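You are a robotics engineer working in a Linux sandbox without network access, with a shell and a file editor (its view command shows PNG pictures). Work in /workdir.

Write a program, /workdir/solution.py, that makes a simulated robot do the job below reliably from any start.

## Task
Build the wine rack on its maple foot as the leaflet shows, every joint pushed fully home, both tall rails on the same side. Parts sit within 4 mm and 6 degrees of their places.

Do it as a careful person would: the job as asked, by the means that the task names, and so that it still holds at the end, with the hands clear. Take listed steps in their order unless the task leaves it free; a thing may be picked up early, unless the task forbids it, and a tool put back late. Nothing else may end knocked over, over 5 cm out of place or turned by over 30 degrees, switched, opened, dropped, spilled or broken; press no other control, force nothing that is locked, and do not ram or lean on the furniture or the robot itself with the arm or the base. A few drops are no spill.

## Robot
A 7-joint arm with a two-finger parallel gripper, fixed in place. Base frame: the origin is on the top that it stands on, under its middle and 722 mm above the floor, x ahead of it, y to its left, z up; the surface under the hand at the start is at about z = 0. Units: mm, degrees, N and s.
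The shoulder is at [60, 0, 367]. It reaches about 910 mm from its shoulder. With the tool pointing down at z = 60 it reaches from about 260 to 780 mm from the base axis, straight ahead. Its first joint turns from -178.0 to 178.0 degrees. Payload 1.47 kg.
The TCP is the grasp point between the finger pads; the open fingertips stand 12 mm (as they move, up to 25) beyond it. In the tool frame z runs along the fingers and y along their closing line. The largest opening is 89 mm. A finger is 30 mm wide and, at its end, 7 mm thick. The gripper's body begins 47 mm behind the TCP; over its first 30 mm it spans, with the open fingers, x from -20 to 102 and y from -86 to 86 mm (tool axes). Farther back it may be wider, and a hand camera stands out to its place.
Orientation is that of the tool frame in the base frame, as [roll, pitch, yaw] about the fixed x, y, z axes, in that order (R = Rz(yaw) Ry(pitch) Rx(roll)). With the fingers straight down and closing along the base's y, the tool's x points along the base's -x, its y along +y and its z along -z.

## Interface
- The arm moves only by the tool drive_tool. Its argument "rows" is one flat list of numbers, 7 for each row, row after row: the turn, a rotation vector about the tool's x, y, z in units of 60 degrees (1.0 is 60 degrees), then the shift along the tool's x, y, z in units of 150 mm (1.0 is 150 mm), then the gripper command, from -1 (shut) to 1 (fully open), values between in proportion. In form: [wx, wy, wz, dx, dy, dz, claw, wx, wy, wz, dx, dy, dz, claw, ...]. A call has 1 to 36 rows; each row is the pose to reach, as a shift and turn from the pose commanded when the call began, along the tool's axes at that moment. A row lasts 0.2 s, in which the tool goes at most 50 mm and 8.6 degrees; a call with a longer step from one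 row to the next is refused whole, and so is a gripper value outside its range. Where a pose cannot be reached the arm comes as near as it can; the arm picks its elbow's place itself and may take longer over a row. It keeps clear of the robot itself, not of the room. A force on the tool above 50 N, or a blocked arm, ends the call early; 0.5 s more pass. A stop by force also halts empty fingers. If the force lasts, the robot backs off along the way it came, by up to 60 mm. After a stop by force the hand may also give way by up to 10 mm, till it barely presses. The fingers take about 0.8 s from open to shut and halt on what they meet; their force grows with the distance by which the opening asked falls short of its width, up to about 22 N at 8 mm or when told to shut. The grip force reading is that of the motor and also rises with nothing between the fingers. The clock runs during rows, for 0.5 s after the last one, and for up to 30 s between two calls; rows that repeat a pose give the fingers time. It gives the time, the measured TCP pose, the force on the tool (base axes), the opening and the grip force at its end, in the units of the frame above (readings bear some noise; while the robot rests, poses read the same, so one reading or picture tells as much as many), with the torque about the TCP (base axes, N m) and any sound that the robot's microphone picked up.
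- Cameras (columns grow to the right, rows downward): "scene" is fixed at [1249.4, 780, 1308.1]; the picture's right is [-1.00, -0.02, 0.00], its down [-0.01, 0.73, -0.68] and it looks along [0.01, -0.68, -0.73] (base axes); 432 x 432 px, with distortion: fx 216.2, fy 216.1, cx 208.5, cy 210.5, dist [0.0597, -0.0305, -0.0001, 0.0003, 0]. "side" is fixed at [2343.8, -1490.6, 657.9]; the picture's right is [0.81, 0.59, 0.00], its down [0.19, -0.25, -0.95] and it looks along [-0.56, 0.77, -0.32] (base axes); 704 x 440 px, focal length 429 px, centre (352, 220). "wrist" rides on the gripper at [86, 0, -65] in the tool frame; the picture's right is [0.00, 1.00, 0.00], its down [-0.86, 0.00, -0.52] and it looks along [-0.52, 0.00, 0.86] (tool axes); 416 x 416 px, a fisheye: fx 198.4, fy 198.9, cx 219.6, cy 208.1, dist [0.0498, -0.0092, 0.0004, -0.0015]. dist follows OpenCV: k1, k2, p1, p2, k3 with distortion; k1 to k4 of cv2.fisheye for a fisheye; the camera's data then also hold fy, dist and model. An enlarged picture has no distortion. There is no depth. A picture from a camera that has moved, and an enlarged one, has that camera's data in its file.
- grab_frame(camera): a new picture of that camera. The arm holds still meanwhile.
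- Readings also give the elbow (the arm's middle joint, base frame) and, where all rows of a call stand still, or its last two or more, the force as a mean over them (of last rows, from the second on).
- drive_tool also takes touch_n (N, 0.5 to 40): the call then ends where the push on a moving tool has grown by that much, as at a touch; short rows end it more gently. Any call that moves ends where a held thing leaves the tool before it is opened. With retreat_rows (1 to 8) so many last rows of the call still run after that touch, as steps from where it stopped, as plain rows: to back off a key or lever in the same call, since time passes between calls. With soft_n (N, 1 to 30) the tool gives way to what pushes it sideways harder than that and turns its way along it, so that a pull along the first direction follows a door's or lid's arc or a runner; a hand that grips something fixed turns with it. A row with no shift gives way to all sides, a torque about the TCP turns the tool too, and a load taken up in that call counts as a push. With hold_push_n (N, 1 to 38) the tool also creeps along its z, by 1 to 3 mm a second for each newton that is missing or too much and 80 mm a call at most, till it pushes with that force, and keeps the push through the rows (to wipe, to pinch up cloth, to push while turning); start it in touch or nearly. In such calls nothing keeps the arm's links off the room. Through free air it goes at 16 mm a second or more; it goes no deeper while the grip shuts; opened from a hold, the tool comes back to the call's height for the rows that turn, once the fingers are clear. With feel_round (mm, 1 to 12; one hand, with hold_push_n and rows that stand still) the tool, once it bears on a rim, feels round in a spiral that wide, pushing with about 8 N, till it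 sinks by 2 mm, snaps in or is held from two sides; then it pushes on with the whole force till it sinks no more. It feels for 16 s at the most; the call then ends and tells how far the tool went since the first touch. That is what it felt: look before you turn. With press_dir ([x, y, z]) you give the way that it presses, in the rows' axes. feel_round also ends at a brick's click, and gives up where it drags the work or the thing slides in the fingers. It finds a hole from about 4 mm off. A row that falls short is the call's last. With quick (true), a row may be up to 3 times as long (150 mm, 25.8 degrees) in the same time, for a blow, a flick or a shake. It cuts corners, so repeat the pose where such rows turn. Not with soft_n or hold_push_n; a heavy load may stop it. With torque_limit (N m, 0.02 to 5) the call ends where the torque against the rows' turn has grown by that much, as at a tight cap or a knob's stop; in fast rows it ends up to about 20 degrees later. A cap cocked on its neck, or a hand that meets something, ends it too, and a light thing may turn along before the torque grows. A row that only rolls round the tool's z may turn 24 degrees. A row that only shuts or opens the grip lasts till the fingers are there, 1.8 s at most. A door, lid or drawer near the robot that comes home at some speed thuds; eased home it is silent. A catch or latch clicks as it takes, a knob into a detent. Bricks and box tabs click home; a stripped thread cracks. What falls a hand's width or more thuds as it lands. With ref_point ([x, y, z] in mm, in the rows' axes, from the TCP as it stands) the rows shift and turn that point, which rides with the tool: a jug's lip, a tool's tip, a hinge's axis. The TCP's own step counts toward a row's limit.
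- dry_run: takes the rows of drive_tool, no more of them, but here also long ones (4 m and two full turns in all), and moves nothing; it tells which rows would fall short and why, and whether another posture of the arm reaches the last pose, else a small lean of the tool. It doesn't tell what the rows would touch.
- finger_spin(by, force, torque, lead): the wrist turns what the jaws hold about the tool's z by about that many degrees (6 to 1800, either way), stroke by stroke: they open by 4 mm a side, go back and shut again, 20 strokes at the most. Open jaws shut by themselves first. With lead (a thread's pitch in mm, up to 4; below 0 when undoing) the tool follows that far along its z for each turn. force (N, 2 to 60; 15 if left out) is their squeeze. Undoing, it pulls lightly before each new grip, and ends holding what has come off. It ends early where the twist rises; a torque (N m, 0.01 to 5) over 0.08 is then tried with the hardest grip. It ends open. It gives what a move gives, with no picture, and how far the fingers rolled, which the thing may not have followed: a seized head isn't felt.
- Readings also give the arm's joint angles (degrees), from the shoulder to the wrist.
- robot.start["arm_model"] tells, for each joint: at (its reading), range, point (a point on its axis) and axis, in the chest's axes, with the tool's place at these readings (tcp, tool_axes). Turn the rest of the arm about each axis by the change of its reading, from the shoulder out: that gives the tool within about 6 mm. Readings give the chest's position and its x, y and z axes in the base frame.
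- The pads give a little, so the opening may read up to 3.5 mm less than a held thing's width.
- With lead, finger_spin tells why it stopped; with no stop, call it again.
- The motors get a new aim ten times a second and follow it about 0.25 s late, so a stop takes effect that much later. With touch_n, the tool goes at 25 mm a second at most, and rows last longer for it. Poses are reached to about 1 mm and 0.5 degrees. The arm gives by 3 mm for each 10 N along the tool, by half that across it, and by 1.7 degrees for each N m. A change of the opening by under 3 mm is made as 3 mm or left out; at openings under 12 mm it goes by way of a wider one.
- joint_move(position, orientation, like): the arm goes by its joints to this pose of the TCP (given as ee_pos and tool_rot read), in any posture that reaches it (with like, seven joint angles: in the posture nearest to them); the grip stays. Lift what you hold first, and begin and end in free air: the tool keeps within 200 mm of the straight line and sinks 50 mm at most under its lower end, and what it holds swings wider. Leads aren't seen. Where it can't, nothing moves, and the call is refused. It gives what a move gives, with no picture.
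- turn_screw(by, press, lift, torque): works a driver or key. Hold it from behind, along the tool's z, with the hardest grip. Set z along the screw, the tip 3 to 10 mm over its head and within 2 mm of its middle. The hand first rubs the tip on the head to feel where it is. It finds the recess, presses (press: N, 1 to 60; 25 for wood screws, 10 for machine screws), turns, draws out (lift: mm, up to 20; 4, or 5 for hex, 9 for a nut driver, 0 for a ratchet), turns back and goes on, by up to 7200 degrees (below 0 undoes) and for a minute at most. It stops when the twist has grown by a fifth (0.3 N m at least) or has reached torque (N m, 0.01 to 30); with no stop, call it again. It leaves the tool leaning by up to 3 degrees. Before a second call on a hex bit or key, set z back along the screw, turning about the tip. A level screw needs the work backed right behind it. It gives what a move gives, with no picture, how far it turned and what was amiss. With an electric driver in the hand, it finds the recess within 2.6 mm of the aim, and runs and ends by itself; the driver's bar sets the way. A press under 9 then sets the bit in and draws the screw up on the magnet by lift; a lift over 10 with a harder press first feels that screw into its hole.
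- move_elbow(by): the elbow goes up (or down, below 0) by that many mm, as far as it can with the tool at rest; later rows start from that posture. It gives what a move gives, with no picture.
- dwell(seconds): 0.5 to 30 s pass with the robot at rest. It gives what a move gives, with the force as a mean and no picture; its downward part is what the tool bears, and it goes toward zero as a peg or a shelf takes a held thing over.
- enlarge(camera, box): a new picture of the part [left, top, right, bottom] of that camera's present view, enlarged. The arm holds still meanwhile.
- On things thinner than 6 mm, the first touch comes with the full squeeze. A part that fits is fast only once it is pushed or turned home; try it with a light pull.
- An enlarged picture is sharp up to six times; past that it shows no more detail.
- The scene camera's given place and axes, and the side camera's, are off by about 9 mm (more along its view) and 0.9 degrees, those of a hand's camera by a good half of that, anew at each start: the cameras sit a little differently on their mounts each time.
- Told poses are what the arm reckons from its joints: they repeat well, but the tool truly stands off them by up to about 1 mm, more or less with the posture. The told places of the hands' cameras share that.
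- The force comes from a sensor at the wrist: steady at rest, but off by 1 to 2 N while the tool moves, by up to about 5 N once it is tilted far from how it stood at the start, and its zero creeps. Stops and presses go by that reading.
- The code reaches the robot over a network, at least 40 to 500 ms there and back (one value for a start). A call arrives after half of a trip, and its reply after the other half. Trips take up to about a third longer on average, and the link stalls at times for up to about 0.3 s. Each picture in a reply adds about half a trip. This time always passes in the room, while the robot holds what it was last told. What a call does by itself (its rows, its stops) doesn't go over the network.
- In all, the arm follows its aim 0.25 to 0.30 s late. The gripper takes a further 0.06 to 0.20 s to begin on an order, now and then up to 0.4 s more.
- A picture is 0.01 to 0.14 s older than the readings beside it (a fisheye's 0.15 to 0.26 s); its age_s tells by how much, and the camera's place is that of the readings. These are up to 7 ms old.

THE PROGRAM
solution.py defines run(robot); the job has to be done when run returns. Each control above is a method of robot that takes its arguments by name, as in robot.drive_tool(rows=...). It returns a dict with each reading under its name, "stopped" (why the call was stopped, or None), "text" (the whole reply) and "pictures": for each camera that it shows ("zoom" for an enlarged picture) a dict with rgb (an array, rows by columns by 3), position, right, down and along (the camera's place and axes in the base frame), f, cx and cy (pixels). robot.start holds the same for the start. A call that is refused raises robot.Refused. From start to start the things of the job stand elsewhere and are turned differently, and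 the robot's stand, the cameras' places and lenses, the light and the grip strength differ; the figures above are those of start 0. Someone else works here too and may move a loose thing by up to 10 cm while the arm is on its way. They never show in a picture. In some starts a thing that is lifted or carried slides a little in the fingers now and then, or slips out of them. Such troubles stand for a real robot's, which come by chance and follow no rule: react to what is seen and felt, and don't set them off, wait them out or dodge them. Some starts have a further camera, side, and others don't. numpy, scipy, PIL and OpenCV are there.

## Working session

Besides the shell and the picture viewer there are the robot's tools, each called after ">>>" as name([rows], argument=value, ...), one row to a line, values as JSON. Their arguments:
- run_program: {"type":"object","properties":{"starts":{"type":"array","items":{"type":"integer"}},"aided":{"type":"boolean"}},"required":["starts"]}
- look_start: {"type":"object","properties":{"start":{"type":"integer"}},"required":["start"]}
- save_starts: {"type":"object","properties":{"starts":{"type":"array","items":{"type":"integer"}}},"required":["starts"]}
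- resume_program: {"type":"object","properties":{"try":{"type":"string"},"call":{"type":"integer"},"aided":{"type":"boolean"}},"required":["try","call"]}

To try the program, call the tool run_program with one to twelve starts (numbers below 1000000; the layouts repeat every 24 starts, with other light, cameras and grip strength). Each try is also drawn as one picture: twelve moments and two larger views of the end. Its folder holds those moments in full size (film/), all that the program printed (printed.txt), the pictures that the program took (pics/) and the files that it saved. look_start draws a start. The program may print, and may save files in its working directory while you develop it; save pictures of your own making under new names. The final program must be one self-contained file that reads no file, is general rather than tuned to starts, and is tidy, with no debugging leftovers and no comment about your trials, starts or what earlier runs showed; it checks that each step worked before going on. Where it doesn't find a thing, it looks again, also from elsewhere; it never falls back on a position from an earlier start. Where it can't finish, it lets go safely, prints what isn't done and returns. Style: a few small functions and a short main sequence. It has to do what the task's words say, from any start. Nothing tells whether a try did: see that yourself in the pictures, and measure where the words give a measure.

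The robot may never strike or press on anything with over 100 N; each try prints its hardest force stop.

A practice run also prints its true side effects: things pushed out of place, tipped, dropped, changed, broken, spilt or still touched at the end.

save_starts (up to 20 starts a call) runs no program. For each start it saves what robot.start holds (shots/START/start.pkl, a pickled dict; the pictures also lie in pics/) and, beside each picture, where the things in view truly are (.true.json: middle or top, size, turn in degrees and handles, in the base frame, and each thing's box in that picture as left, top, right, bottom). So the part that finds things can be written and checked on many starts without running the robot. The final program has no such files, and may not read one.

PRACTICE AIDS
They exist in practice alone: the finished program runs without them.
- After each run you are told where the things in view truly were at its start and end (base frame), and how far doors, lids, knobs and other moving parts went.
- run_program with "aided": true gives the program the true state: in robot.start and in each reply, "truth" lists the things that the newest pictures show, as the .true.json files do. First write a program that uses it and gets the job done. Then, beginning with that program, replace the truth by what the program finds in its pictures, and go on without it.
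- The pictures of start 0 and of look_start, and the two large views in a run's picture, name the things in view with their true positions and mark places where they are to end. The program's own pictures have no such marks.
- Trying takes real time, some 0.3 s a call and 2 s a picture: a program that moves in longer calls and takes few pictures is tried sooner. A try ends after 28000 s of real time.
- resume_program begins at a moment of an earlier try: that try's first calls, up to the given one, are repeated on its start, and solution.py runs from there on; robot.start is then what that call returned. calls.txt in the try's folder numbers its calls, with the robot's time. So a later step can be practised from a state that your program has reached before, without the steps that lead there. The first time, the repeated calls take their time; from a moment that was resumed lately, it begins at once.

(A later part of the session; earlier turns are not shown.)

```bash
cd /workdir; cat dev/p0_geometry.py dev/p1_robot.py
```

```text
"""Builds the wine rack: lower rails, posts, runners, upper rails, finials. Units: mm, degrees, N."""
from collections import namedtuple
from copy import copy
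from functools import lru_cache
from itertools import accumulate, compress, islice, permutations, product

import cv2
import numpy as np
from scipy.ndimage import gaussian_filter, map_coordinates
from scipy.optimize import least_squares
from scipy.sparse.csgraph import dijkstra
from scipy.spatial.transform import Rotation

X, Y, Z = np.eye(3)
inverse = np.linalg.inv
length = np.linalg.norm


class Trouble(Exception):
    """A step did not go as it should."""


# ---------------------------------------------------------------- geometry

def frame(at=(0, 0, 0), yaw=0.0, pitch=0.0, roll=0.0):
    """A 4 x 4 pose from a place and angles."""
    pose = np.eye(4)
    pose[:3, :3] = Rotation.from_euler("xyz", [roll, pitch, yaw], degrees=True).as_matrix()
    pose[:3, 3] = at
    return pose


def angles_of(pose):
    """Roll, pitch and yaw."""
    return Rotation.from_matrix(pose[:3, :3]).as_euler("xyz", degrees=True)


def nudge(step):
    """A pose from a shift and a rotation vector."""
    pose = np.eye(4)
    pose[:3, :3] = cv2.Rodrigues(np.radians(np.asarray(step[3:], float)))[0]
    pose[:3, 3] = step[:3]
    return pose


def between(a, b):
    """The shift and rotation vector that lead from pose a to pose b, in a's axes."""
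    relative = inverse(a) @ b
    return np.r_[relative[:3, 3], Rotation.from_matrix(relative[:3, :3]).as_rotvec(degrees=True)]


def apply(pose, points):
    return np.asarray(points, float) @ pose[:3, :3].T + pose[:3, 3]


def shifted(pose, by):
    pose = pose.copy()
    pose[:3, 3] += by
    return pose


def raised(pose, by):
    return shifted(pose, Z * by)


def backed(tool, by):
    return tool @ frame(-Z * by)


def unit(v):
    return v / np.maximum(length(v, axis=-1, keepdims=True), 1e-9)


def heading(v):
    return np.degrees(np.arctan2(v[1], v[0]))


def wrap(angle):
    return (angle + 180) % 360 - 180


def downward(at, yaw, pitch=0.0):
    """A tool pose with the camera's side towards yaw; pitch swings the fingers to that side."""
    return frame(at, yaw, roll=180) @ frame(pitch=pitch)


def box(x, y, z):
    """A box from its spans, as the pose of its middle and its half sizes."""
    spans = np.array([x, y, z], float)
    return frame(spans.mean(1)), np.ptp(spans, axis=1) / 2


def around(at, half):
    return frame(at), np.full(3, float(half))


def moved_boxes(pose, boxes):
    return [(pose @ middle, half) for middle, half in boxes]


def skin(boxes, gap):
    """Points spread over the faces of boxes."""
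    points = []
    for middle, half in boxes:
        grid = np.stack(np.meshgrid(*[np.linspace(-h, h, int(2 * h / gap) + 2) for h in half]), -1).reshape(-1, 3)
        points.append(apply(middle, grid[np.isclose(np.abs(grid), half).any(1)]))
    return np.concatenate(points)


def nearby(boxes, points, reach):
    """The boxes that come within a reach of the span of the points."""
    if not boxes or not len(points):
        return []
    middles, halves = (np.array(column) for column in zip(*boxes))
    centres, spans = middles[:, :3, 3], np.einsum("nij,nj->ni", np.abs(middles[:, :3, :3]), halves) + reach
    return list(compress(boxes, (np.maximum(points.min(0) - centres, centres - points.max(0)) < spans).all(1)))


def distances(points, boxes, most):
    """How far each point is from the boxes, up to a most that is of interest."""
    squares = np.full(len(points), most ** 2)
    for middle, half in nearby(boxes, points, most):
        gaps = np.maximum(np.abs((points - middle[:3, 3]) @ middle[:3, :3]) - half, 0)
        squares = np.minimum(squares, np.einsum("ij,ij->i", gaps, gaps))
    return np.sqrt(squares)


def clear(points, boxes, margin):
    return distances(points, boxes, margin + 0.1).min() >= margin


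def hidden(eye, points, boxes):
    """Which of the points have a box between them and the eye."""
    behind, sights = np.zeros(len(points), bool), (points - eye).T
    for middle, half in nearby(boxes, np.vstack([eye, points]), 0):
        origin, rates = (eye - middle[:3, 3]) @ middle[:3, :3], 1 / (middle[:3, :3].T @ sights + 1e-9)
        through, either_side = -origin[:, None] * rates, half[:, None] * np.abs(rates)
        behind |= np.maximum((through - either_side).max(0), 0) < np.minimum((through + either_side).min(0), 0.995)
    return behind


# ---------------------------------------------------------------- the robot

PAD_HALF = 15
SWINGS = (0, -28, 28, -42, 42)  # how the elbow may be tilted aside, the best first
STAND = [box((-110, 110), (-100, 100), (0, 68)), box((-130, 138), (-133, 218), (68, 101)), box((-10, 130), (-70, 70), (101, 430))]
MAST, MAST_ROOM = (-95, 185), 112  # the pole on the robot's stand, and how far the elbow has to keep from it
PALM = [box((-22, 22), (-52, 52), (-60, -45)), box((-38, 38), (-52, 52), (-150, -60)),
        box((-58, -32), (-22, 22), (-122, -80)), box((-45, 45), (-45, 45), (-290, -150))]
CAMERA_MOUNT = [box((72, 108), (-15, 15), (-100, -55)), box((38, 90), (-15, 15), (-135, -95))]


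def fingertip(width):
    """How far the fingers stand beyond the TCP at an opening."""
    return 24.5 - 12.5 * (width / 89) ** 2.7


@lru_cache(maxsize=None)
def finger_boxes(width):
    tip, boxes = fingertip(width), []
    for half, thick, z in ((PAD_HALF, 7, (tip - 10, tip)), (16, 13, (tip - 38, tip - 10)),
                           (14, 28, (tip - 55, tip - 38)), (14, 47, (-90, tip - 55))):
        boxes += [box((-half, half), (side * width / 2, side * (width / 2 + thick)), z) for side in (-1, 1)]
    return boxes


@lru_cache(maxsize=None)
def finger_skin(width):
    return skin(finger_boxes(width), 8)


BODY_SKIN = skin(PALM + CAMERA_MOUNT, 14)


class Arm:
    """Kinematics. Postures keep the elbow ahead of the shoulder or low, away from what is behind the robot."""

    def __init__(self, start):
        model = start["arm_model"]
        chest, tool = np.eye(4), np.eye(4)
        chest[:3, :3], chest[:3, 3] = np.transpose(start["chest axes"]), start["chest position"]
        tool[:3, :3], tool[:3, 3] = Rotation.from_matrix(np.transpose(model["tool_axes"])).as_matrix(), model["tcp"]
        self.zero, self.tool = np.array(model["at"]), chest @ tool
        self.points, self.axes = apply(chest, model["point"]), unit(np.array(model["axis"]) @ chest[:3, :3].T)
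        self.twists = np.zeros((7, 4, 4))
        self.twists[:, :3, :3] = np.cross(np.eye(3), self.axes[:, None])
        self.twists[:, :3, 3] = np.cross(self.points, self.axes)
        self.low, self.high = np.array(model["range"]).T + [[12], [-12]]
        self.low[[1, 2, 3, 5]], self.high[2] = (-12, -120, 30, -45), 120  # no elbow far back or stretched out
        self.shoulder, self.shelf = self.points[1], frame([0, 0, 700])

    def chain(self, joints):
        """Each joint's point and axis, and the tool's pose."""
        angles = np.radians(joints - self.zero)[:, None, None]
        links = np.eye(4) + np.sin(angles) * self.twists + (1 - np.cos(angles)) * self.twists @ self.twists
        poses = np.array(list(accumulate(links, np.matmul)))
        points, axes = (np.einsum("nij,nj->ni", poses[:, :3, :3], v) for v in (self.points, self.axes))
        return points + poses[:, :3, 3], axes, poses[-1] @ self.tool

    def solve(self, pose, swing):
        """Joint angles that come nearest to a pose with the elbow's axis tilted by swing, and whether they reach it."""
        bearing = heading(apply(pose, [0, 0, -230]) - self.shoulder)
        twist, third = np.clip(wrap(bearing - heading(pose[:3, 1]) - 90), -150, 150), 80 * np.sign(swing)
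        joints = np.array([bearing - third, 25, third, 110, 0, 60, twist])
        for _ in range(20):
            points, axes, tool = self.chain(joints)
            miss = np.r_[pose[:3, 3] - tool[:3, 3], 200 * cv2.Rodrigues(pose[:3, :3] @ tool[:3, :3].T)[0].ravel()]
            slopes = np.radians(np.c_[np.cross(axes, tool[:3, 3] - points), 200 * axes])
            tilting = np.cross(axes, axes[3])[:, 2] * (np.arange(7) < 3) if swing else np.eye(7)[2]
            tilt = np.degrees(axes[3, 2]) if swing else joints[2]
            rows = np.vstack([slopes.T, 0.03 * tilting, 0.005 * np.eye(7)[4], 0.02 * np.eye(7)])
            step = np.linalg.solve(rows.T @ rows, rows[:8].T @ np.r_[miss, 0.03 * (swing - tilt), -0.005 * joints[4]])
            last, joints = joints, np.clip(joints + step * min(1, 25 / np.abs(step).max()), self.low, self.high)
            if np.abs(joints - last).max() < 0.2:
                break
        return joints, length(miss) < 1

    def posture(self, pose, swing=0):
        """Joint angles for a pose that keep the elbow off the shelf, or None."""
        joints, reached = self.solve(pose, swing)
        return joints if reached and self.elbow_room(joints) > (70 if swing else 55) else None

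    def hops(self, start, end):
        """Postures on the way to an end, so close that moving the joints evenly or the tool evenly comes to the same."""
        halfway, span = (start + end) / 2, np.abs(end - start).max()
        first, middle, last = (self.chain(joints)[2] for joints in (start, halfway, end))
        roll, pitch, yaw = angles_of(first) + wrap(angles_of(last) - angles_of(first)) / 2
        gap = between(middle, frame((first + last)[:3, 3] / 2, yaw, pitch, roll))
        if span < 15 or (span < 120 and length(gap[:3]) < 14 and length(gap[3:]) < 4):
            return [end]
        return self.hops(start, halfway) + self.hops(halfway, end)

    def swing_of(self, joints):
        tilt = np.degrees(self.chain(joints)[1][3, 2])
        return min(SWINGS, key=lambda swing: abs(swing - tilt))

    def elbow_room(self, joints):
        """How far the elbow and the root of the forearm are ahead of the shelf's lower front edge, or under it."""
        points, axes, _ = self.chain(joints)
        if length(points[3, :2] - MAST) < MAST_ROOM:
            return 0
        root = points[4] + axes[4] * ((points[3] - points[4]) @ axes[4] + 40)
        ahead, _, above = apply(inverse(self.shelf), [points[3] - 90 * axes[3], points[3] + 45 * axes[3], root]).T
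        return np.hypot(np.maximum(ahead, 0), np.minimum(above, 0)).min()


class Hand:
    """The robot's controls in terms of absolute poses; aim is the pose that was commanded last."""

    def __init__(self, robot):
        self.robot, self.state, self.arm = robot, robot.start, Arm(robot.start)
        self.aim, self.claw = self.pose, 1.0

    @property
    def pose(self):
        roll, pitch, yaw = self.state["tool_rot"]
        return frame(self.state["ee_pos"], yaw, pitch, roll)

    @property
    def joints(self):
        return np.array(self.state["joint angles"])

    @property
    def width(self):
        return self.state["grip_width"]

    @property
    def force(self):
        return np.array(self.state["ft_force"])

    def drive(self, poses, **options):
        """One row for each pose. Tells whether the call was stopped."""
        steps = [between(self.aim, pose) for pose in poses]
        rows = [float(v) for step in steps for v in (*step[3:] / 60, *step[:3] / 150, self.claw)]
        self.state = self.robot.drive_tool(rows=rows, **options)
        self.aim = self.pose if self.state["stopped"] else poses[-1]
        return bool(self.state["stopped"])

    def move(self, *goals, pace=30.0, rest=0, **options):
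        """Straight lines through the goals. Tells whether the tool was stopped on the way."""
        poses = [self.aim]
        for goal in goals:
            start, step = poses[-1], between(poses[-1], goal)
            count = int(np.ceil(max(length(step[:3]) / pace, length(step[3:]) / 6, 1)))
            poses += [start @ nudge(step * i / count) for i in range(1, count + 1)]
        poses = poses[1:] + [poses[-1]] * rest
        return any(self.drive(poses[i:i + 36], **options) for i in range(0, len(poses), 36))

    def rest(self):
        self.state = self.robot.dwell(seconds=0.5)

    def grip(self, width):
        self.claw = float(np.clip(width / 44.4 - 1, -1, 1))
        self.drive([self.aim] * 5)

    def hop(self, joints, pose, gently):
        """Gentle moves are made by rows, but only where the elbow has room to stray and the wrist is well bent."""
        arm, ends = self.arm, (self.joints, joints)
        if gently and all(arm.elbow_room(end) > 90 and not arm.swing_of(end) and end[5] > 20 for end in ends):
            self.move(pose, pace=18)
            log("gentle", (self.joints - joints).round(), self.arm.elbow_room(joints), self.arm.elbow_room(self.joints))  # DEBUG
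        else:
            self.state = self.robot.joint_move(position=pose[:3, 3].tolist(), orientation=angles_of(pose).tolist(), like=joints.tolist())
            self.aim = self.pose if self.state["stopped"] else pose
        if self.state["stopped"]:
            raise Trouble(f"the arm was stopped on its way: {self.state['stopped']}")

    def swing(self, end, goal=None, gently=False):
        """Goes to a posture, in which goal is the tool's exact pose. Tells whether it got there without straying."""
        for joints in self.arm.hops(self.joints, end):
            last = joints is end and goal is not None
            try:
                self.hop(joints, goal if last else self.arm.chain(joints)[2], gently)
            except self.robot.Refused:
                log("REFUSED", self.joints.round(), joints.round())  # DEBUG
                return False
            if not last and np.abs(self.joints - joints).max() > 20:
                log("strayed", gently, self.joints.round(), joints.round())  # DEBUG
                return False
        return True
```

```bash
cd /workdir; cat dev/p2_shapes.py dev/p3_vision.py
```

```text
# ---------------------------------------------------------------- the parts
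# A part's origin is the middle of its underside, x runs along it and z is up.
# An edge is a set of rows: point, tangent, and the normals of the two faces that meet there.

def spaced(a, b, gap=3.0):
    count = max(1, round(length(b - a) / gap))
    return a + np.outer((np.arange(count) + 0.5) / count, b - a)


def edge_rows(points, tangent, face, other):
    return np.stack(np.broadcast_arrays(points, tangent, face, other), 1)


def moved_edges(pose, edges):
    turned = edges @ pose[:3, :3].T
    turned[:, 0] += pose[:3, 3]
    return turned


def slab_edges(profile, thickness):
    """The edges of a board that is cut to a profile in x and z."""
    corners = np.array([[x, 0, z] for x, z in profile], float)
    runs = unit(np.diff(corners, axis=0))
    faces, half, rows = np.cross(runs, Y), Y * thickness / 2, []
    for i, (run, face) in enumerate(zip(runs, faces)):
        rows += [edge_rows(spaced(corners[i], corners[i + 1]) + side * half, run, face, side * Y) for side in (-1, 1)]
        if i and faces[i - 1] @ run < -0.5:
            rows.append(edge_rows(spaced(corners[i] - 0.8 * half, corners[i] + 0.8 * half, 1.5), Y, faces[i - 1], face))
    return np.concatenate(rows)


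def radials(gap):
    angles = np.radians(np.arange(0, 360, gap))
    return np.c_[np.cos(angles), np.sin(angles), 0 * angles]


def rim_edges(centre, radius, face, wall):
    """A level circle between a flat face and a round wall, whose normal is given as outward and upward."""
    out = radials(7.5 if radius > 8 else 15)
    return edge_rows(centre + radius * out, np.cross(Z, out), face, out * wall[0] + Z * wall[1])


def lathe_surface(*profiles):
    """Points and normals, ring by ring, of a part that is turned to profiles of radius and height."""
    rings = []
    for corners in map(np.array, profiles):
        for a, b in zip(corners, corners[1:]):
            inward, up = unit(b - a)
            rings += [[radius * radials(6) + z * Z, up * radials(6) - inward * Z] for radius, z in spaced(a, b)]
    return np.swapaxes(rings, 0, 1)


def mirrored(corners):
    return [(-x, z) for x, z in corners[::-1]]


def rail_edges(height, half, depth):
    radius = (half ** 2 + depth ** 2) / (2 * depth)
    angles = np.linspace(-1, 1, 13) * np.arcsin(half / radius)
    top = [(x + radius * np.sin(a), height - depth + radius * (1 - np.cos(a))) for x in (-84.6, 0, 84.6) for a in angles]
    end = [(144.7, height), (152.7, height - 8.5), (152.7, 0), (144, 0), (144, 13), (116, 13), (116, 0), (0, 0)]
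    return slab_edges(mirrored(end) + top + end, 12)


def bar_edges():
    end = [(53.5, 26), (53.5, 13), (66.5, 13), (66.5, 26), (110, 26), (110, 0), (0, 0)]
    holes = [rim_edges([x, 0, 13 + 13 * up], 5.5, up * Z, (0, up)) for x, up in product((-93, 93), (-1, 1))]
    return np.concatenate([slab_edges(mirrored(end) + end, 24), *holes])


class Shape:
    """Boxes to keep clear of, and what to see a part by: its hue, its edges and, if it is turned, its round surface."""

    def __init__(self, name, boxes, hue=None, edges=None, surface=None):
        self.name, self.boxes, self.hue, self.edges, self.surface = name, boxes, hue, edges, surface
        self.skin, self.turned = skin(boxes, 8), surface is not None
        self.height, self.radius = self.skin[:, 2].max(), self.skin[:, 1].max()
        self.centre = Z * self.height / 2

    @property
    def top_edges(self):
        return self.edges[self.edges[:, 0, 2] > self.height - 0.2]

    def outline(self, eye, up):
        """Points, tangents and outward directions of the edges and contours that the eye sees, in the part's frame.
        The lower edges of a board are left out, as they lie among its shadows."""
        facing, out = np.einsum("nij,nj->ni", self.edges[:, 2:], unit(eye - self.edges[:, 0])), unit(self.edges[:, 2:].sum(1))
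        seen = (facing.max(1) > 0.12) & ((facing.min(1) > 0.1) | (facing.min(1) < 0.02)) & (self.turned | (out @ up > -0.3))
        rows = [np.stack([self.edges[seen, 0], self.edges[seen, 1], out[seen]])]
        if self.turned:
            front = np.pad((self.surface[1] * (eye - self.surface[0])).sum(2) > 0, ((1, 1), (0, 0)), "edge")
            within = front[2:] & front[:-2] & (np.roll(front, 1, 1) & np.roll(front, -1, 1))[1:-1]
            points, normals = self.surface[:, front[1:-1] & ~within]
            rows.append([points, unit(np.cross(normals, eye - points)), normals])
        return np.concatenate(rows, 1)


# A hue is the least and the most of green over red and of blue over red, where the board counts as grey.
RED, WALNUT, MAPLE = ((0, 0), (0.55, 0.6)), ((0.5, 0), (0.87, 0.9)), ((0.92, 0.79), (1, 0.93))
RAIL_X, POST_X, BAR_Y, STOREY = 60, 93, 130, 121
TALL = Shape("tall rail", [box((-153, 153), (-6, 6), (0, 66.6))], WALNUT, rail_edges(66.6, 16, 14.6))
LOW = Shape("low rail", [box((-153, 153), (-6, 6), (0, 47))], WALNUT, rail_edges(47, 31.7, 13.7))
RUNNER = Shape("runner", [box((-110, 110), (-12, 12), (0, 26))], MAPLE, bar_edges())
BAR = Shape("bar of the foot", RUNNER.boxes, MAPLE, RUNNER.top_edges)
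FOOT = Shape("foot", [box((-110, 110), (y - 12, y + 12), (0, 26)) for y in (-BAR_Y, BAR_Y)] + [box((-25, 25), (-118, 118), (0, 14))],
             MAPLE, np.concatenate([moved_edges(frame(y * Y), BAR.edges) for y in (-BAR_Y, BAR_Y)]))
POST = Shape("post", [box((-11.3, 11.3), (-11.3, 11.3), (16, 111)), box((-5, 5), (-5, 5), (0, 150))], WALNUT,
             np.concatenate([rim_edges(16 * Z, 9.9, -Z, (1, 0)), rim_edges(111 * Z, 9.9, Z, (1, 0)),
                             rim_edges(150 * Z, 3.2, Z, (0.83, 0.55))]),
             lathe_surface([(9.8, 16), (11.3, 63.5), (9.8, 111)], [(4.9, 122), (4.9, 146)]))
FINIAL = Shape("finial", [box((-12, 12), (-12, 12), (0, 30))], RED,
               np.concatenate([rim_edges(0 * Z, 11.96, -Z, (1, 0)), rim_edges(0 * Z, 5.4, -Z, (0, -1))]),
               lathe_surface([(11.96, 0)] + [(11.96 * np.cos(a), 14 + 16 * np.sin(a)) for a in np.radians(range(0, 90, 8))]))


class Part:
    def __init__(self, shape, pose):
        self.shape, self.pose, self.fitted = shape, pose, False

    @property
    def boxes(self):
        return moved_boxes(self.pose, self.shape.boxes)

    @property
    def skin(self):
        return apply(self.pose, self.shape.skin)

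    @property
    def middle(self):
        return apply(self.pose, self.shape.centre)

    @property
    def upright(self):
        return self.pose[2, 2] > 0.9


# ---------------------------------------------------------------- seeing

CELL, VOXEL = 2.5, 5

Fit = namedtuple("Fit", "pose support evidence")  # the share of a part's edge points that are in place; how many more are than not


class View:
    """A picture with its lens, the camera's pose, and the boxes that block its sight."""

    def __init__(self, picture, camera, blockers):
        self.image = cv2.GaussianBlur(picture["rgb"].astype(np.float32), (0, 0), 0.7)
        self.camera, self.blockers = camera, blockers
        self.focal = np.array([picture["f"], picture.get("fy", picture["f"])])
        self.centre = np.array([picture["cx"], picture["cy"]]) - 0.5
        self.fisheye = list(picture["dist"]) if picture.get("model") == "fisheye" else None

    def project(self, points, camera=None):
        camera = self.camera if camera is None else camera
        local = (points - camera[:3, 3]) @ camera[:3, :3]
        if self.fisheye is None:
            scale = 1 / np.maximum(local[..., 2], 1e-3)
        else:
            radius = np.maximum(np.hypot(local[..., 0], local[..., 1]), 1e-6)
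            angle = np.minimum(np.arctan2(radius, local[..., 2]), 1.6)
            scale = angle * np.polyval([*self.fisheye[::-1], 1], angle ** 2) / radius
        return local[..., :2] * scale[..., None] * self.focal + self.centre

    def shows(self, points, others=()):
        eye, pixels = self.camera[:3, 3], self.project(points)
        seen = ((pixels > 3) & (pixels < np.array(self.image.shape[1::-1]) - 4)).all(-1)
        seen &= unit(points - eye) @ self.camera[:3, 2] > 0.48
        seen[seen] = ~hidden(eye, points[seen], [*self.blockers, *others])
        return seen

    def covers(self, grid):
        """What it shows of a grid, judged at every third point."""
        coarse = self.shows(grid[1::3, 1::3]).astype(np.uint8)
        return cv2.resize(coarse, grid.shape[1::-1], interpolation=cv2.INTER_NEAREST)

    def sample(self, pixels):
        grid = pixels.astype(np.float32)
        return cv2.remap(self.image, grid[..., 0], grid[..., 1], cv2.INTER_LINEAR)


def told_pose(picture):
    pose = frame(picture["position"])
    pose[:3, :3] = Rotation.from_matrix(np.transpose([picture["right"], picture["down"], picture["along"]])).as_matrix()
    return pose


class Eye:
    """The hand's camera; mount is how it truly sits, relative to its told place on the tool."""

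    def __init__(self, hand):
        self.hand, self.mount, self.fixtures = hand, np.eye(4), []
        picture = hand.robot.start["pictures"]["wrist"]
        self.place = inverse(hand.pose) @ told_pose(picture)
        self.lens = self.view(picture)

    def view(self, picture):
        tool, blockers = self.hand.pose, finger_boxes(round(self.hand.width)) + PALM[:2]
        return View(picture, tool @ self.place @ self.mount, moved_boxes(tool, blockers) + self.fixtures)

    def wide(self):
        self.hand.rest()
        return self.view(self.hand.robot.grab_frame(camera="wrist")["pictures"]["wrist"])

    def close(self, points):
        """An enlarged picture round the points."""
        pixels = self.lens.project(np.asarray(points), self.hand.pose @ self.place @ self.mount).clip(0, 416)
        low, high = pixels.min(0), pixels.max(0)
        half = np.clip((high - low).max() / 2 + 8, 35, 130)
        centre = np.clip((low + high) / 2, half, 416 - half)
        window = [int(v) for v in (*(centre - half), *(centre + half))]
        return self.view(self.hand.robot.enlarge(camera="wrist", box=window)["pictures"]["zoom"])


def match_edges(view, points, tangents, reach):
    """For each model point the best edge across it: pixel, normal, pixels per mm, and whether there is one."""
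    pixels = view.project(points)
    along = unit(view.project(points + 0.1 * tangents) - pixels)
    normal = along[:, ::-1] * [1, -1]
    across = unit(np.cross(tangents, points - view.camera[:3, 3]))
    scale = length(view.project(points + across) - pixels, axis=1)
    window = np.maximum(reach * scale, 2.0)[:, None]
    offsets = np.arange(-np.ceil(window.max()) - 2, np.ceil(window.max()) + 2.1, 0.5)
    line = pixels[:, None] + offsets[:, None] * normal[:, None]
    colours = sum(view.sample(line + k * along[:, None]) for k in (-2, -1, 0, 1, 2)) / 5
    slope = length(colours[:, 4:] - colours[:, :-4], axis=2) / 2 / np.sqrt((colours[:, 2:-2].mean(2) + 20) / 120)
    offsets = offsets[2:-2]
    peak = (slope[:, 1:-1] >= slope[:, :-2]) & (slope[:, 1:-1] > slope[:, 2:])
    nearness = np.clip(1 - 0.7 * (offsets[1:-1] / window) ** 2, 0, 1) * (np.abs(offsets[1:-1]) <= window)
    merit = peak * np.sqrt(slope[:, 1:-1]) * nearness
    rows, best = np.arange(len(points)), merit.argmax(1) + 1
    left, top, right = (slope[rows, best + k] for k in (-1, 0, 1))
    offset = offsets[best] + 0.25 * (left - right) / np.minimum(left - 2 * top + right, -1e-6)
    found = (merit.max(1) > 0) & (top > 2.5)
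    return pixels + np.where(found, offset, 0)[:, None] * normal, normal, scale, found


def refine(shape, pose, views, slack, reaches=(5, 3, 2, 1, 1), others=(), pivot=0 * Z, debug=None):
    """Fits a part to the edges in the views. slack is how far each coordinate of its pose is in doubt, turning about
    pivot; a seventh unknown is how much stouter it looks. Gives a Fit."""
    swell = 0.04 if shape is FINIAL and not views[0].fisheye else 0.25  # close up, a finial's size tells its distance
    prior, step = np.array([*slack, swell], float), np.zeros(7)
    free, centred, back = np.flatnonzero(prior), pose @ frame(pivot), frame(-np.asarray(pivot))

    def misses(trial):
        part = centred @ nudge(trial[:6]) @ back
        return np.concatenate([((view.project(apply(part, points + trial[6] * out)) - pixels) * normal).sum(1) / size
                               for view, points, out, pixels, normal, size, _ in matches])

    for reach in reaches:
        matches = []
        for view in views:
            outline = shape.outline(apply(inverse(pose), view.camera[:3, 3]), pose[2, :3])
            points, tangents, out = outline[:, view.shows(apply(pose, outline[0]), others)]
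            if len(points) > 3:
                found = match_edges(view, apply(pose, points + step[6] * out), tangents @ pose[:3, :3].T, reach)
                matches.append((view, points, out, *found))
        if not matches:
            return Fit(pose, 0.0, -np.inf)
        scale, found = (np.concatenate([match[k] for match in matches]) for k in (5, 6))
        spread, miss = np.maximum(0.3 * reach, 0.6 / scale), misses(step)
        slopes = np.transpose([(misses(step + 0.01 * np.eye(7)[k]) - miss) / 0.01 for k in free])
        for _ in range(4):
            weight = found / (1 + (miss / spread) ** 2) ** 2 / spread ** 2 / 4
            change = np.linalg.solve(slopes.T * weight @ slopes + np.diag(prior[free] ** -2),
                                     -slopes.T @ (weight * miss) - step[free] * prior[free] ** -2)
            step[free] += change
            miss = miss + slopes @ change
        pose = centred @ nudge(step[:6]) @ back
    good = found & (np.abs(miss) < np.maximum(0.6, 1.2 / scale))
    if debug is not None: debug.update(matches=matches, miss=miss, good=good, pose=pose, found=found, swell=step[6])  # DEBUG
    return Fit(pose, float(good.sum() / (len(good) + 3)), 2 * good.sum() - len(good))


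def level_grid(area, height, border=0):
    """Points at one height over an area, which is a box, and over a border of so many cells round it."""
    middle, half = area
    x, y = np.meshgrid(*(CELL * np.arange(-n, n + 1) for n in (half[:2] / CELL).astype(int) + border))
    return apply(middle, np.dstack([x, y, np.full_like(x, height - middle[2, 3])]))


def edge_field(view, grid):
    """The directions of the edges in a view, laid onto a level grid as doubled angles, and what it shows of it."""
    image, seen = cv2.GaussianBlur(view.sample(view.project(grid)), (0, 0), 0.6), view.covers(grid)
    gx, gy = (cv2.Sobel(image, cv2.CV_32F, k, 1 - k) / 8 for k in (1, 0))
    xx, yy, xy = (gx * gx).sum(2), (gy * gy).sum(2), (gx * gy).sum(2)
    field = np.dstack([xx - yy, 2 * xy]) / (xx + yy + 0.6 * (image.mean(2) + 20))[..., None]
    return cv2.GaussianBlur(field * seen[..., None], (0, 0), 0.7), seen


def peaks(score, count, apart):
    """Rows and columns of the highest scores."""
    score, found = score.astype(np.float32), []
    for _ in range(count):
        found.append(np.unravel_index(score.argmax(), score.shape))
        cv2.circle(score, (int(found[-1][1]), int(found[-1][0])), apart, -1, -1)
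    return found


def by_edges(shape, views, area, base, count):
    """Upright poses on a level base at which the shape's top edges fit the views best, with their scores."""
    edges, yaws = shape.top_edges, np.arange(0, 180, 2.0)
    pad = int(length(edges[:, 0, :2], axis=1).max() / CELL) + 2
    grid = level_grid(area, base + shape.height, pad)
    fields, seen = zip(*(edge_field(view, grid) for view in views))
    field, scores = (sum(fields) / np.maximum(sum(seen), 1)[..., None]).astype(np.float32), []
    for yaw in yaws:
        turned = moved_edges(frame(yaw=yaw), edges)
        cells = np.round(turned[:, 0, :2] / CELL).astype(int) + pad
        angle = 2 * np.arctan2(turned[:, 1, 1], turned[:, 1, 0])
        stencil = np.zeros((2 * pad + 1, 2 * pad + 1, 2), np.float32)
        np.add.at(stencil, (cells[:, 1], cells[:, 0]), -np.c_[np.cos(angle), np.sin(angle)] / len(edges))
        scores.append(cv2.matchTemplate(field, stencil, cv2.TM_CCORR))
    score, yaw = np.max(scores, 0), yaws[np.argmax(scores, 0)] + heading(area[0][:3, 0])
    return [(frame([*grid[row + pad, column + pad, :2], base], yaw[row, column]), float(score[row, column]))
            for row, column in peaks(score, count, 3)]


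def by_colour(shape, volume, count):
    """Middles and angles (roll, pitch, yaw) at which a shape best fills a volume, found by a swarm of guesses."""
    core, random = skin([(middle, half - 4) for middle, half in shape.boxes], 14) - shape.centre, np.random.default_rng(0)
    spread, volume = [0, 90, 180] if shape.turned else [90, 30, 180], volume.copy()

    def cells(states, points):
        turned = Rotation.from_euler("xyz", states[:, 3:], degrees=True).as_matrix() @ points.T
        return np.moveaxis(turned + states[:, :3, None], 1, 0) / VOXEL

    def scores(states):
        return map_coordinates(smooth, cells(states, core), order=1).mean(1)
    for _ in range(count):
        smooth = gaussian_filter(volume, 0.7)
        seeds = np.argwhere(smooth > 0.25) * VOXEL
        if not len(seeds):
            return
        states = np.c_[random.choice(seeds, 2000), random.uniform(-1, 1, (2000, 3)) * spread]
        score = scores(states)
        for size in np.geomspace(10, 1, 30):
            trials = states + random.normal(size=states.shape) * size * [1, 1, 1, 2 * (not shape.turned), 0.7, 0.7]
            states, score = np.r_[states, trials], np.r_[score, scores(trials)]
            best = np.argsort(-score)[:int(150 * size)]
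            states, score = states[best], score[best]
        log("swarm", shape.name, states[0], score[0])  # DEBUG
        taken = np.round(cells(states[:1], np.r_[core, shape.skin - shape.centre])[:, 0]).astype(int)
        for step in product((-1, 0, 1), repeat=3):
            volume.flat[np.ravel_multi_index(taken + np.c_[list(step)], volume.shape, "clip")] = 0
        if score[0] > 0.1:
            yield states[0, :3], states[0, 3:]
```

```bash
cd /workdir; cat dev/p4_bench.py dev/p5_survey.py
```

```text
# ---------------------------------------------------------------- the bench, and getting about over it

BOARD_TOP = 12
BOARD = box((-130, 190), (-400, 400), (-BOARD_TOP, 0))  # these are in the frame of the foot
SHELF_EDGE, INLAND = (-335, 0, 688), (50, 270, np.inf)
HOLDERS = [box((-97, 157), (351, 385), (0, 18))] + [box((x - 11, x + 11), (y - 15, y + 15), (0, 10))
                                                    for x, y in product((-50, 110), (-195, -251, -307, -363))]
SHEET, SHEET_LEAN = (420, 297), -27
BEHIND_BOARD = moved_boxes(frame([-162, 0, -BOARD_TOP], pitch=SHEET_LEAN),  # where the leaflet may lean
                           [box((-250, 0), (-360, 130), (0, 300)), box((-250, -45), (130, 250), (0, 320))])
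UNSEEN = Shape("unseen things", [box((-130, 190), (-400, 400), (0, 165))])
TABLE = box((-1500, 1500), (-1500, 1500), (-50, 0))


def leaning(arm, pose, angle):
    """A tool pose with the fingers swung towards the robot."""
    return nudge([*pose[:3, 3], *angle * unit(np.cross(Z, pose[:3, 3] - arm.shoulder))]) @ shifted(pose, -pose[:3, 3])


def detours(arm, pose):
    """Poses above and round a pose."""
    yield backed(pose, 60)
    for i, (x, y, z, lean) in enumerate(np.random.default_rng(0).uniform([-1, -1, 0, -1], 1, (70, 4))):
        yield shifted(leaning(arm, pose, 25 * lean), (60 + 3 * i) * np.array([x, y, 1.2 * z]))


class Bench:
    """The robot, and what it knows of the things in front of it."""

    def __init__(self, robot):
        self.hand = Hand(robot)
        self.eye = Eye(self.hand)
        self.foot, self.site, self.parts, self.leaflet = None, None, [], []
        self.held, self.hold, self.in_hand, self.swings = None, None, None, SWINGS
        self.steps, self.parked, self.setbacks = [], [], 0

    def set_site(self, foot):
        self.foot, self.site = Part(FOOT, foot), foot
        self.foot.fitted = True
        self.parts = [self.foot, Part(UNSEEN, foot)]
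        self.eye.fixtures, self.leaflet = moved_boxes(foot, [BOARD] + HOLDERS), moved_boxes(foot, BEHIND_BOARD)
        self.hand.arm.shelf = foot @ frame(SHELF_EDGE)

    def floor(self, at):
        """The height of the board or the table at places."""
        return BOARD_TOP * (np.abs(apply(inverse(self.site @ BOARD[0]), at)) < BOARD[1])[..., :2].all(-1)

    def inward(self, at):
        """The shifts that bring places in from the table's edges, to where a thing that falls stays on it."""
        local = apply(inverse(self.site), at)
        return (np.minimum(local, INLAND) - local) @ self.site[:3, :3].T

    def others(self, *skipped):
        return [b for part in self.parts if part not in (self.held, *skipped) and part.shape is not UNSEEN for b in part.boxes]

    def obstacles(self, *skipped):
        fixtures = STAND + [TABLE] + self.eye.fixtures + self.leaflet
        return fixtures + [b for part in self.parts if part not in (self.held, *skipped) for b in part.boxes]

    @property
    def rack(self):
        return [part for part in self.parts if part.fitted]

    def open_slots(self):
        """The empty slots of the leaflet's first step that is not done."""
        return next(filter(None, ([slot for slot in step if not slot.part] for step in self.steps)), [])

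    def loose(self, *shapes):
        return [part for part in self.parts if part.shape in shapes and not part.fitted]

    def bulk(self, width):
        """Points on the hand and its load."""
        load = [apply(self.in_hand, self.held.shape.skin)] if self.held else []
        return np.concatenate([BODY_SKIN, finger_skin(round(width)), *load])

    def leg_is_clear(self, start, end, ends, width):
        """Whether the hand and its load stay clear on a move by the joints, more widely away from the route's ends."""
        points, obstacles, span, arm = self.bulk(width), self.obstacles(), np.abs(end - start), self.hand.arm
        elbow_margin = min(40, arm.elbow_room(self.hand.joints) - 3)
        for share in np.linspace(1, 0, int(span.max() / 3) + 3, endpoint=False) if span.any() else [1]:
            joints = start + share * (end - start)
            tool = arm.chain(joints)[2]
            margin = min(22, 2 + 0.15 * length(ends - tool[:3, 3], axis=1).min())
            if not clear(apply(tool, points), obstacles, margin) or arm.elbow_room(joints) < elbow_margin:
                return False
        return True

    def route(self, start, end, width):
        """Postures that lead from one posture to another: straight there, or the shortest clear way through detours."""
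        arm, stops = self.hand.arm, [start, end]
        ends = np.array([arm.chain(joints)[2][:3, 3] for joints in stops])

        @lru_cache(maxsize=None)
        def passable(a, b):
            return self.leg_is_clear(stops[a], stops[b], ends, width)
        if not passable(1, 1):
            return None
        if passable(0, 1):
            return [end]
        for origin in (start, end):
            for pose, swing in product(detours(arm, arm.chain(origin)[2]), {0, arm.swing_of(origin)}):
                if (joints := arm.posture(pose, swing)) is not None and self.leg_is_clear(joints, joints, ends, width):
                    stops.append(joints)
        places = np.array([[*arm.chain(joints)[2][:3, 3], *3 * joints] for joints in stops])
        costs = length(places[:, None] - places, axis=2) + 150
        if self.held:
            costs += 5 * length(self.inward(places[:, :3]), axis=1)
        for _ in range(600):
            before, path = dijkstra(costs, indices=0, return_predecessors=True)[1], [1]
            while path[0] > 0:
                path.insert(0, before[path[0]])
            if path[0] < 0:
                break
            blocked = next((leg for leg in zip(path, path[1:]) if not passable(*leg)), None)
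            if not blocked:
                return [stops[i] for i in path[1:]]
            costs[blocked] = np.inf
        return None

    def go(self, goal, swing=0):
        """Goes to a goal if there is a clear way to it, and tells whether it did. Where the arm strays, it plans anew."""
        hand, end, rolls = self.hand, self.hand.arm.posture(goal, swing), self.held and self.held.shape.turned
        for gently in (rolls, rolls, False, False):
            if end is None or not (stops := self.route(hand.joints, end, hand.width)):
                break
            if all(hand.swing(joints, goal if joints is end else None, gently) for joints in stops):
                return True
        return False

    def travel(self, *goals, swings=SWINGS):
        """Goes to the first of the goals that there is a clear way to, with the elbow up if that can be done."""
        if not any(self.go(goal, swing) for swing, goal in product(swings, goals)):
            raise Trouble("there is no clear way")

    def back_away(self):
        """Takes the hand out of a tight place by touch, the way that leaves it the most room."""
        hand, obstacles = self.hand, self.obstacles()
        points, ways = apply(hand.pose, self.bulk(hand.width)), [Z, -hand.pose[:3, 2], *unit(radials(45) + Z)]
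        if not clear(points, obstacles, 2):
            way = max(ways, key=lambda way: sum(distances(points + far * way, obstacles, 20).sum() for far in (10, 25, 40, 60)))
            log("back away", way)  # DEBUG
            hand.move(shifted(hand.aim, 60 * way), touch_n=8)

    def pass_by(self, pose):
        """Takes the load to a pose, or a little above it, if there is ample room. Tells whether it did."""
        hand, vias = self.hand, []
        for up, angle in product((0, 20, 40), (0, 10, 20, 30)):
            via = raised(leaning(hand.arm, pose, angle), up)
            if clear(apply(via, self.bulk(hand.width)), self.obstacles(), 18) and (joints := hand.arm.posture(via)) is not None:
                if self.leg_is_clear(hand.joints, joints, np.array([hand.aim[:3, 3], via[:3, 3]]), hand.width):
                    return self.go(via)
                vias.append(via)
        return any(map(self.go, vias[:1]))

    def carry(self, goal, swing):
        """Brings the load to a goal. One that could roll comes along the board, not across the rack or by the table's edge."""
        along = self.site[:3, 1]
        far = np.clip((self.hand.aim - goal)[:3, 3] @ along, -320, 320)
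        for share in np.linspace(1, 0, round(abs(far) / 160), endpoint=False) if self.held.shape.turned else ():
            self.pass_by(shifted(goal, share * far * along))
        self.travel(goal, swings=[swing])

    def viewpoints(self, target):
        """Tool poses that point the camera at a target, those with a free view first; other ones after each setback."""
        bearing, camera, poses = heading(target - self.hand.arm.shoulder), self.eye.place[:3, 3], []
        for pitch, turn in product((16, 0, -16, -32), np.roll([0, 45, -45, 90, -90], -(self.setbacks // 2))):
            pose = downward([0, 0, 0], bearing + turn, pitch)
            poses.append(shifted(pose, target - apply(pose, camera + 340 * unit(np.array([-0.28, 0, 1])))))
        return sorted(poses, key=lambda pose: hidden(apply(pose, camera), target[None] + 30 * Z, self.others())[0])


def sight_foot(bench, view, area):
    """The foot as a view shows it, with its x away from the robot, and the support for the less certain of its bars."""
    def support(pose):
        return min(refine(BAR, pose @ frame(y * Y), [view], np.zeros(6), (1,)).support for y in (-BAR_Y, BAR_Y))
    guesses = [pose for lift in (-8, 0, 8) for pose, score in by_edges(FOOT, [view], area, BOARD_TOP + lift, 3) if score > 0.3]
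    pose = max((refine(FOOT, pose, [view], [8, 8, 8, 0.5, 0.5, 3]).pose for pose in guesses), key=support, default=area[0])
    return pose @ frame(yaw=180 * ((pose[:3, 3] - bench.hand.arm.shoulder) @ pose[:3, 0] < 0)), support(pose)


def find_foot(bench):
    """Looks round from where the hand is, turning only the wrist."""
    hand, first = bench.hand, bench.hand.joints
    for spin in (0, 80, 160, 240):
        joints = first - np.r_[np.zeros(6), np.sign(first[6]) * spin]
        if spin:
            hand.swing(joints)
        view = bench.eye.wide()
        pose, support = sight_foot(bench, view, around(view.camera[:3, 3], 480))
        log("foot", spin, pose[:3, 3], support)  # DEBUG
        if support > 0.7:
            return frame([*pose[:2, 3], BOARD_TOP], heading(pose[:3, 0]))
    raise Trouble("the foot is not to be seen")


def unfolding(bench, turns):
    """Postures that swing and turn the elbow out from under the shelf, stand the upper arm up and line up the joints."""
    arm, now, front = bench.hand.arm, bench.hand.joints, heading(bench.site[:3, 0])
    points, axes, tool = arm.chain(now)
    idle = np.linalg.svd(np.c_[np.cross(axes, tool[:3, 3] - points), axes].T)[2][-1]

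    def postures(swing, lift, turn):
        swung, bend = now + swing * idle, np.array([0, 0, 0, -1, 0, 1, 0])
        turned = np.r_[np.clip(swung[0] + turn, front - 165, 165), swung[1:]]
        return np.array([now, swung + lift * bend, turned + lift * bend, turned + 15 * bend,
                         [turned[0], 0, front - turned[0], 103, 0, 77, now[6]], [front, 12, 0, 103, 0, 65, 0]])

    def danger(joints):
        tool = arm.chain(joints)[2]
        rooms = (arm.elbow_room(joints), (inverse(arm.shelf) @ tool)[0, 3] / 2 + 20, tool[2, 3] - 235)
        return np.exp(-np.array(rooms) / 10).sum()

    def cost(path):
        dangers = [danger(joints) for a, b in zip(path, path[1:]) for joints in np.linspace(a, b, 6)]
        return sum(dangers) + np.abs(path[2] - now).sum() / 3000
    return min((postures(*way) for way in product((0, 25, -25), (0, 6), turns)), key=cost)[1:]


def unfold(bench):
    hand = bench.hand
    for turns in ((0, 15, -15, 30, -30, 45, 60, 75), (0, 15, -15), (0,)):
        if all(np.abs(joints - hand.joints).max() < 1 or hand.swing(joints) for joints in unfolding(bench, turns)):
            return
    raise Trouble("the arm cannot unfold")


def calibrate(bench):
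    """Finds how the camera sits on the hand, and the foot's exact place, from several views of the foot."""
    guess, eye, sightings = bench.foot.pose, bench.eye, []
    for turn, x, y in ((-80, 40, 0), (0, 0, -60), (80, 60, -20), (0, 60, 40)):
        yaw = heading(guess[:3, 3] - bench.hand.arm.shoulder) + turn
        bench.travel(*(downward(apply(guess, [x + out, y, 205]), yaw) for out in (0, 40, 80)))
        view = eye.wide()
        pose = sight_foot(bench, view, around(guess[:3, 3], 130))[0]
        views = [eye.close(apply(pose, [[-115, y, 26], [115, y, 26]])) for y in (-BAR_Y, BAR_Y)]
        pose, support, _ = refine(FOOT, pose, views, [3, 3, 3, 1, 1, 1], (2, 1, 1))
        log("sighting", between(guess, pose), support)  # DEBUG
        if support > 0.85:
            sightings.append((view.camera, inverse(view.camera) @ pose))
    if len(sightings) < 3:
        raise Trouble("the foot could not be measured")

    def foot(x):
        return guess @ frame([x[6], x[7], 0], x[8])

    def misfit(x):
        gaps = [between(foot(x), camera @ nudge(x[:6]) @ seen) * [1, 1, 1, 2, 2, 4] for camera, seen in sightings]
        return np.r_[np.ravel(gaps), x[:3] / 20, x[3:6] / 3]
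    fit = least_squares(misfit, np.zeros(9))
    log("mount", fit.x[:6], "foot", foot(fit.x)[:3, 3], heading(foot(fit.x)[:3, 0]), "worst", np.abs(fit.fun).max())  # DEBUG
    eye.mount = nudge(fit.x[:6])
    bench.set_site(foot(fit.x))


# ---------------------------------------------------------------- finding the loose parts

KIT = {TALL: 2, LOW: 2, RUNNER: 2, POST: 4, FINIAL: 4}
STATIONS = ((30, -280), (30, -100), (100, 100), (100, 280), (-60, 200), (60, 380), (-120, 330))
SEARCHED = box((-290, 260), (-490, 460), (-BOARD_TOP, 1 - BOARD_TOP))
VOXELS = (110, 190, 42)
POST_HOLES = [(x, 368, 2) for x in (-75, -5, 65, 135)]


def centred(shape, middle, roll=0, pitch=0, yaw=0):
    return frame(middle, yaw, pitch, roll) @ frame(-shape.centre)


def guesses(bench, shape, middle, angles=(0, 0, 0)):
    """Poses about a middle that look much alike in the rough: as they are, and levelled on the ground."""
    roll, pitch, yaw = angles
    if shape is FINIAL:
        turns = [(0, 0, 0)] + [(0, 90, yaw) for yaw in range(0, 360, 30)]
    elif shape is POST:
        turns = [(0, pitch, yaw), (0, pitch + 180, yaw)]
    else:
        turns = [(roll, pitch, yaw) for roll in range(0, 360, 30)]
    grounds = set(bench.floor(skin([around(middle, 8)], 16)))
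    for turn in np.array(turns):
        square = np.r_[90 * np.round(turn[:2] / 90), turn[2]]
        level = centred(shape, middle, *square)
        lowest = apply(level, shape.skin)[:, 2].min()
        if np.abs(turn - square).max() < 10:
            yield from (raised(level, ground - lowest) for ground in grounds if lowest - ground < 16)
        if shape is not FINIAL or lowest > max(grounds) + 8:
            yield from (centred(shape, middle - drop * Z, *turn) for drop in (0, 9))


def best_fit(shape, poses, views, others=(), play=1.5):
    """The best of several guesses at a resting part's pose, refined. play is the doubt in the height of a level one."""
    def slack(pose):
        upward = np.abs(pose[2, :3]) > 0.9995
        doubts = np.r_[np.where(upward, play, 4), np.where(upward, 15 if shape.turned else 2, play / 3)]
        return (doubts if upward.any() else np.array([4, 4, 4, 8, 8, 4])) * [1, 1, 1, 1, 1, not shape.turned]
    for reaches in ((7, 5, 3), (2, 1, 1)):
        fits = sorted((refine(shape, pose, views, slack(pose), reaches, others, shape.centre) for pose in poses),
                      key=lambda fit: -fit.evidence)
        poses = [fit.pose for fit in fits[:5]]
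    return fits[0]


def missing(bench, shape):
    return KIT[shape] - sum(part.shape is shape for part in bench.parts)


def admit(bench, sightings, least):
    """Adds the best supported sightings that do not lie inside a known part."""
    for shape, (pose, support, _) in sorted(sightings, key=lambda sighting: -sighting[1].support):
        core = apply(pose, np.outer([-0.5, -0.25, 0, 0.25, 0.5], X * shape.skin[:, 0].max()) + Z * shape.height * 0.7)
        if support > least and missing(bench, shape) and clear(core, bench.others(), 2):
            bench.parts.append(Part(shape, pose))
            log("seen", shape.name, between(bench.site, pose), pose[:3, 3], support)  # DEBUG


def proud_poses(slot):
    """A seat, and poses in which a part stands proud of it; a rail may do so with either end, also beside its notch."""
    poses = [raised(slot.seat, proud) for proud in (0, 6, 12, 20, 30)]
    for a, b in permutations(np.array([[0, 0, 0], [0, 0, 13], [0, 10, 13], [0, -10, 13]]), 2) if slot.shape in (TALL, LOW) else ():
        _, yaw, climb = np.degrees((b - a) / (2 * BAR_Y))
        poses.append(slot.seat @ frame((a + b) / 2, yaw, -climb))
    return poses


def expected_sightings(bench, views):
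    """Fits of parts that stand as they are laid out: boards on their edges, posts in their holder; and of parts in their seats."""
    area = moved_boxes(bench.site, [SEARCHED])[0]
    places = [(shape, [pose]) for shape in (TALL, LOW, RUNNER) if missing(bench, shape)
              for base in (BOARD_TOP, 0) for pose, _ in by_edges(shape, views, area, base, 5)]
    places += [(POST, [bench.site @ frame(hole)]) for hole in POST_HOLES if missing(bench, POST)]
    places += [(slot.shape, proud_poses(slot)) for slot in bench.open_slots()]
    return [(shape, best_fit(shape, poses, views, bench.others(), 0.5)) for shape, poses in places]


def colour_ratios(bench, views, grid):
    """Green over red and blue over red at the points of a grid in each view, relative to the board's grey."""
    board = level_grid(moved_boxes(bench.site, [BOARD])[0], BOARD_TOP + 1)[::4, ::4]
    grey = np.median(np.concatenate([view.sample(view.project(board))[view.shows(board, bench.others())] for view in views]), 0)
    for view in views:
        colours = (view.sample(view.project(grid.reshape(-1, *grid.shape[-2:]))).reshape(grid.shape) + 1) / grey
        yield colours[..., 1:] / colours[..., :1]


def colour_volume(bench, views, ratios, grid, hue):
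    """How well the views agree, from 0 to 1, that something unknown of a hue is at the points of a grid.
    That hue tells nothing where a known thing of the same hue, or the room beyond the table, lies behind."""
    tinted = ((ratios > hue[0]) & (ratios < hue[1])).all(-1)
    likely, volume = tinted.sum(0) > 1, np.zeros(grid.shape[:-1])
    others = STAND + bench.leaflet + bench.others()
    alike = STAND + moved_boxes(bench.site, HOLDERS) + [b for part in bench.parts if part.shape.hue is hue for b in part.boxes]
    points, votes, seen = grid[likely], np.zeros(likely.sum()), 1
    for view, match in zip(views, tinted[:, likely]):
        eye, shown = view.camera[:3, 3], view.shows(points, others)
        beyond = 5 * points[shown] - 4 * eye
        telling = hidden(eye, beyond, moved_boxes(bench.site, [SEARCHED])) & ~hidden(eye, beyond, alike)
        votes[shown] += np.where(match[shown], telling, -2)
        seen = seen + shown
    volume[likely] = np.maximum(votes / seen, 0)
    return volume


def identify(bench, views):
    """Finds the loose parts anew in the views: first where they were or are expected, then by their colour."""
    known, bench.parts = bench.loose(*KIT), bench.rack
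    sightings = [(part.shape, best_fit(part.shape, [part.pose], views, bench.others(), 0.5)) for part in known]
    sightings += expected_sightings(bench, views)
    admit(bench, sightings, 0.75)
    corner = bench.site @ SEARCHED[0] @ frame(-SEARCHED[1])
    grid = apply(corner, VOXEL * np.moveaxis(np.indices(VOXELS), 0, -1))
    ratios = np.array(list(colour_ratios(bench, views, grid)))
    for shape in KIT:
        if count := missing(bench, shape):
            for middle, angles in by_colour(shape, colour_volume(bench, views, ratios, grid, shape.hue), count + 2):
                poses = guesses(bench, shape, apply(corner, middle), angles + Z * heading(corner[:3, 0]))
                sightings.append((shape, best_fit(shape, poses, views, bench.others())))
                log("  fit", sightings[-1][1].support, between(bench.site, sightings[-1][1].pose))  # DEBUG
            admit(bench, sightings, 0.75)
    admit(bench, sightings, 0.6)


def locate_rack(bench, views):
    """Follows the rack if it has been pushed along."""
    foot, others = bench.foot.pose, [b for part in bench.rack if part is not bench.foot for b in part.boxes]
    poses = [foot] + [pose @ frame(yaw=180 * (pose[:3, 0] @ foot[:3, 0] < 0))
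                      for pose, _ in by_edges(FOOT, views, around(foot[:3, 3], 110), BOARD_TOP, 3)]
    fit = max((refine(FOOT, pose, views, [3, 3, 0, 0, 0, 1], others=others) for pose in poses), key=lambda fit: fit.evidence)
    log("rack", between(foot, fit.pose), fit.support)  # DEBUG
    if fit.support > 0.7 and length(between(foot, fit.pose)) > 2:
        for part in bench.rack:
            part.pose = fit.pose @ inverse(foot) @ part.pose


def locate_leaflet(bench, views):
    """Finds the leaflet as a leaning sheet that is white along the inside of its border and not along the outside."""
    def border(out):
        corners = np.array([[0, y * (SHEET[0] / 2 + out), SHEET[1] / 2 + z * (SHEET[1] / 2 + out)]
                            for y, z in ((-1, -1), (1, -1), (1, 1), (-1, 1), (-1, -1))])
        return np.concatenate([spaced(a, b, 30) for a, b in zip(corners, corners[1:])])
    borders = [border(out) for out in (-20, -6, 6, 20)]
    signs = np.concatenate([np.full(len(points), sign) for points, sign in zip(borders, (1, 1, -1, -1))])
    poses = [bench.site @ frame([x, y, -BOARD_TOP], yaw, SHEET_LEAN)
             for x, y, yaw in product(range(-280, -130, 10), range(-200, 100, 10), range(-24, 25, 4))]
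    grid = np.array([apply(pose, np.concatenate(borders)) for pose in poses])
    grid[..., 2] = np.maximum(grid[..., 2], 1)
    scores = sum((np.sign(ratios[..., 1] - 0.9) * view.shows(grid, STAND)) @ signs
                 for view, ratios in zip(views, colour_ratios(bench, views, grid)))
    log("leaflet", between(bench.site, poses[scores.argmax()]), scores.max(), len(signs))  # DEBUG
    if scores.max() > 1.2 * len(signs):
        bench.leaflet = moved_boxes(poses[scores.argmax()], [box((-250, 10), (-SHEET[0] / 2 - 10, SHEET[0] / 2 + 10), (0, SHEET[1] + 10))])


def survey(bench):
    """Looks over the board from several sides."""
    views = []
    for x, y in STATIONS:
        bench.travel(*bench.viewpoints(apply(bench.site, [x, y, 0])))
        if bench.hand.claw < 1:
            bench.hand.grip(89)
        views.append(bench.eye.wide())
    save(bench, 'survey', views=views)  # DEBUG
    locate_rack(bench, views)
    locate_leaflet(bench, views)
    identify(bench, views)
```

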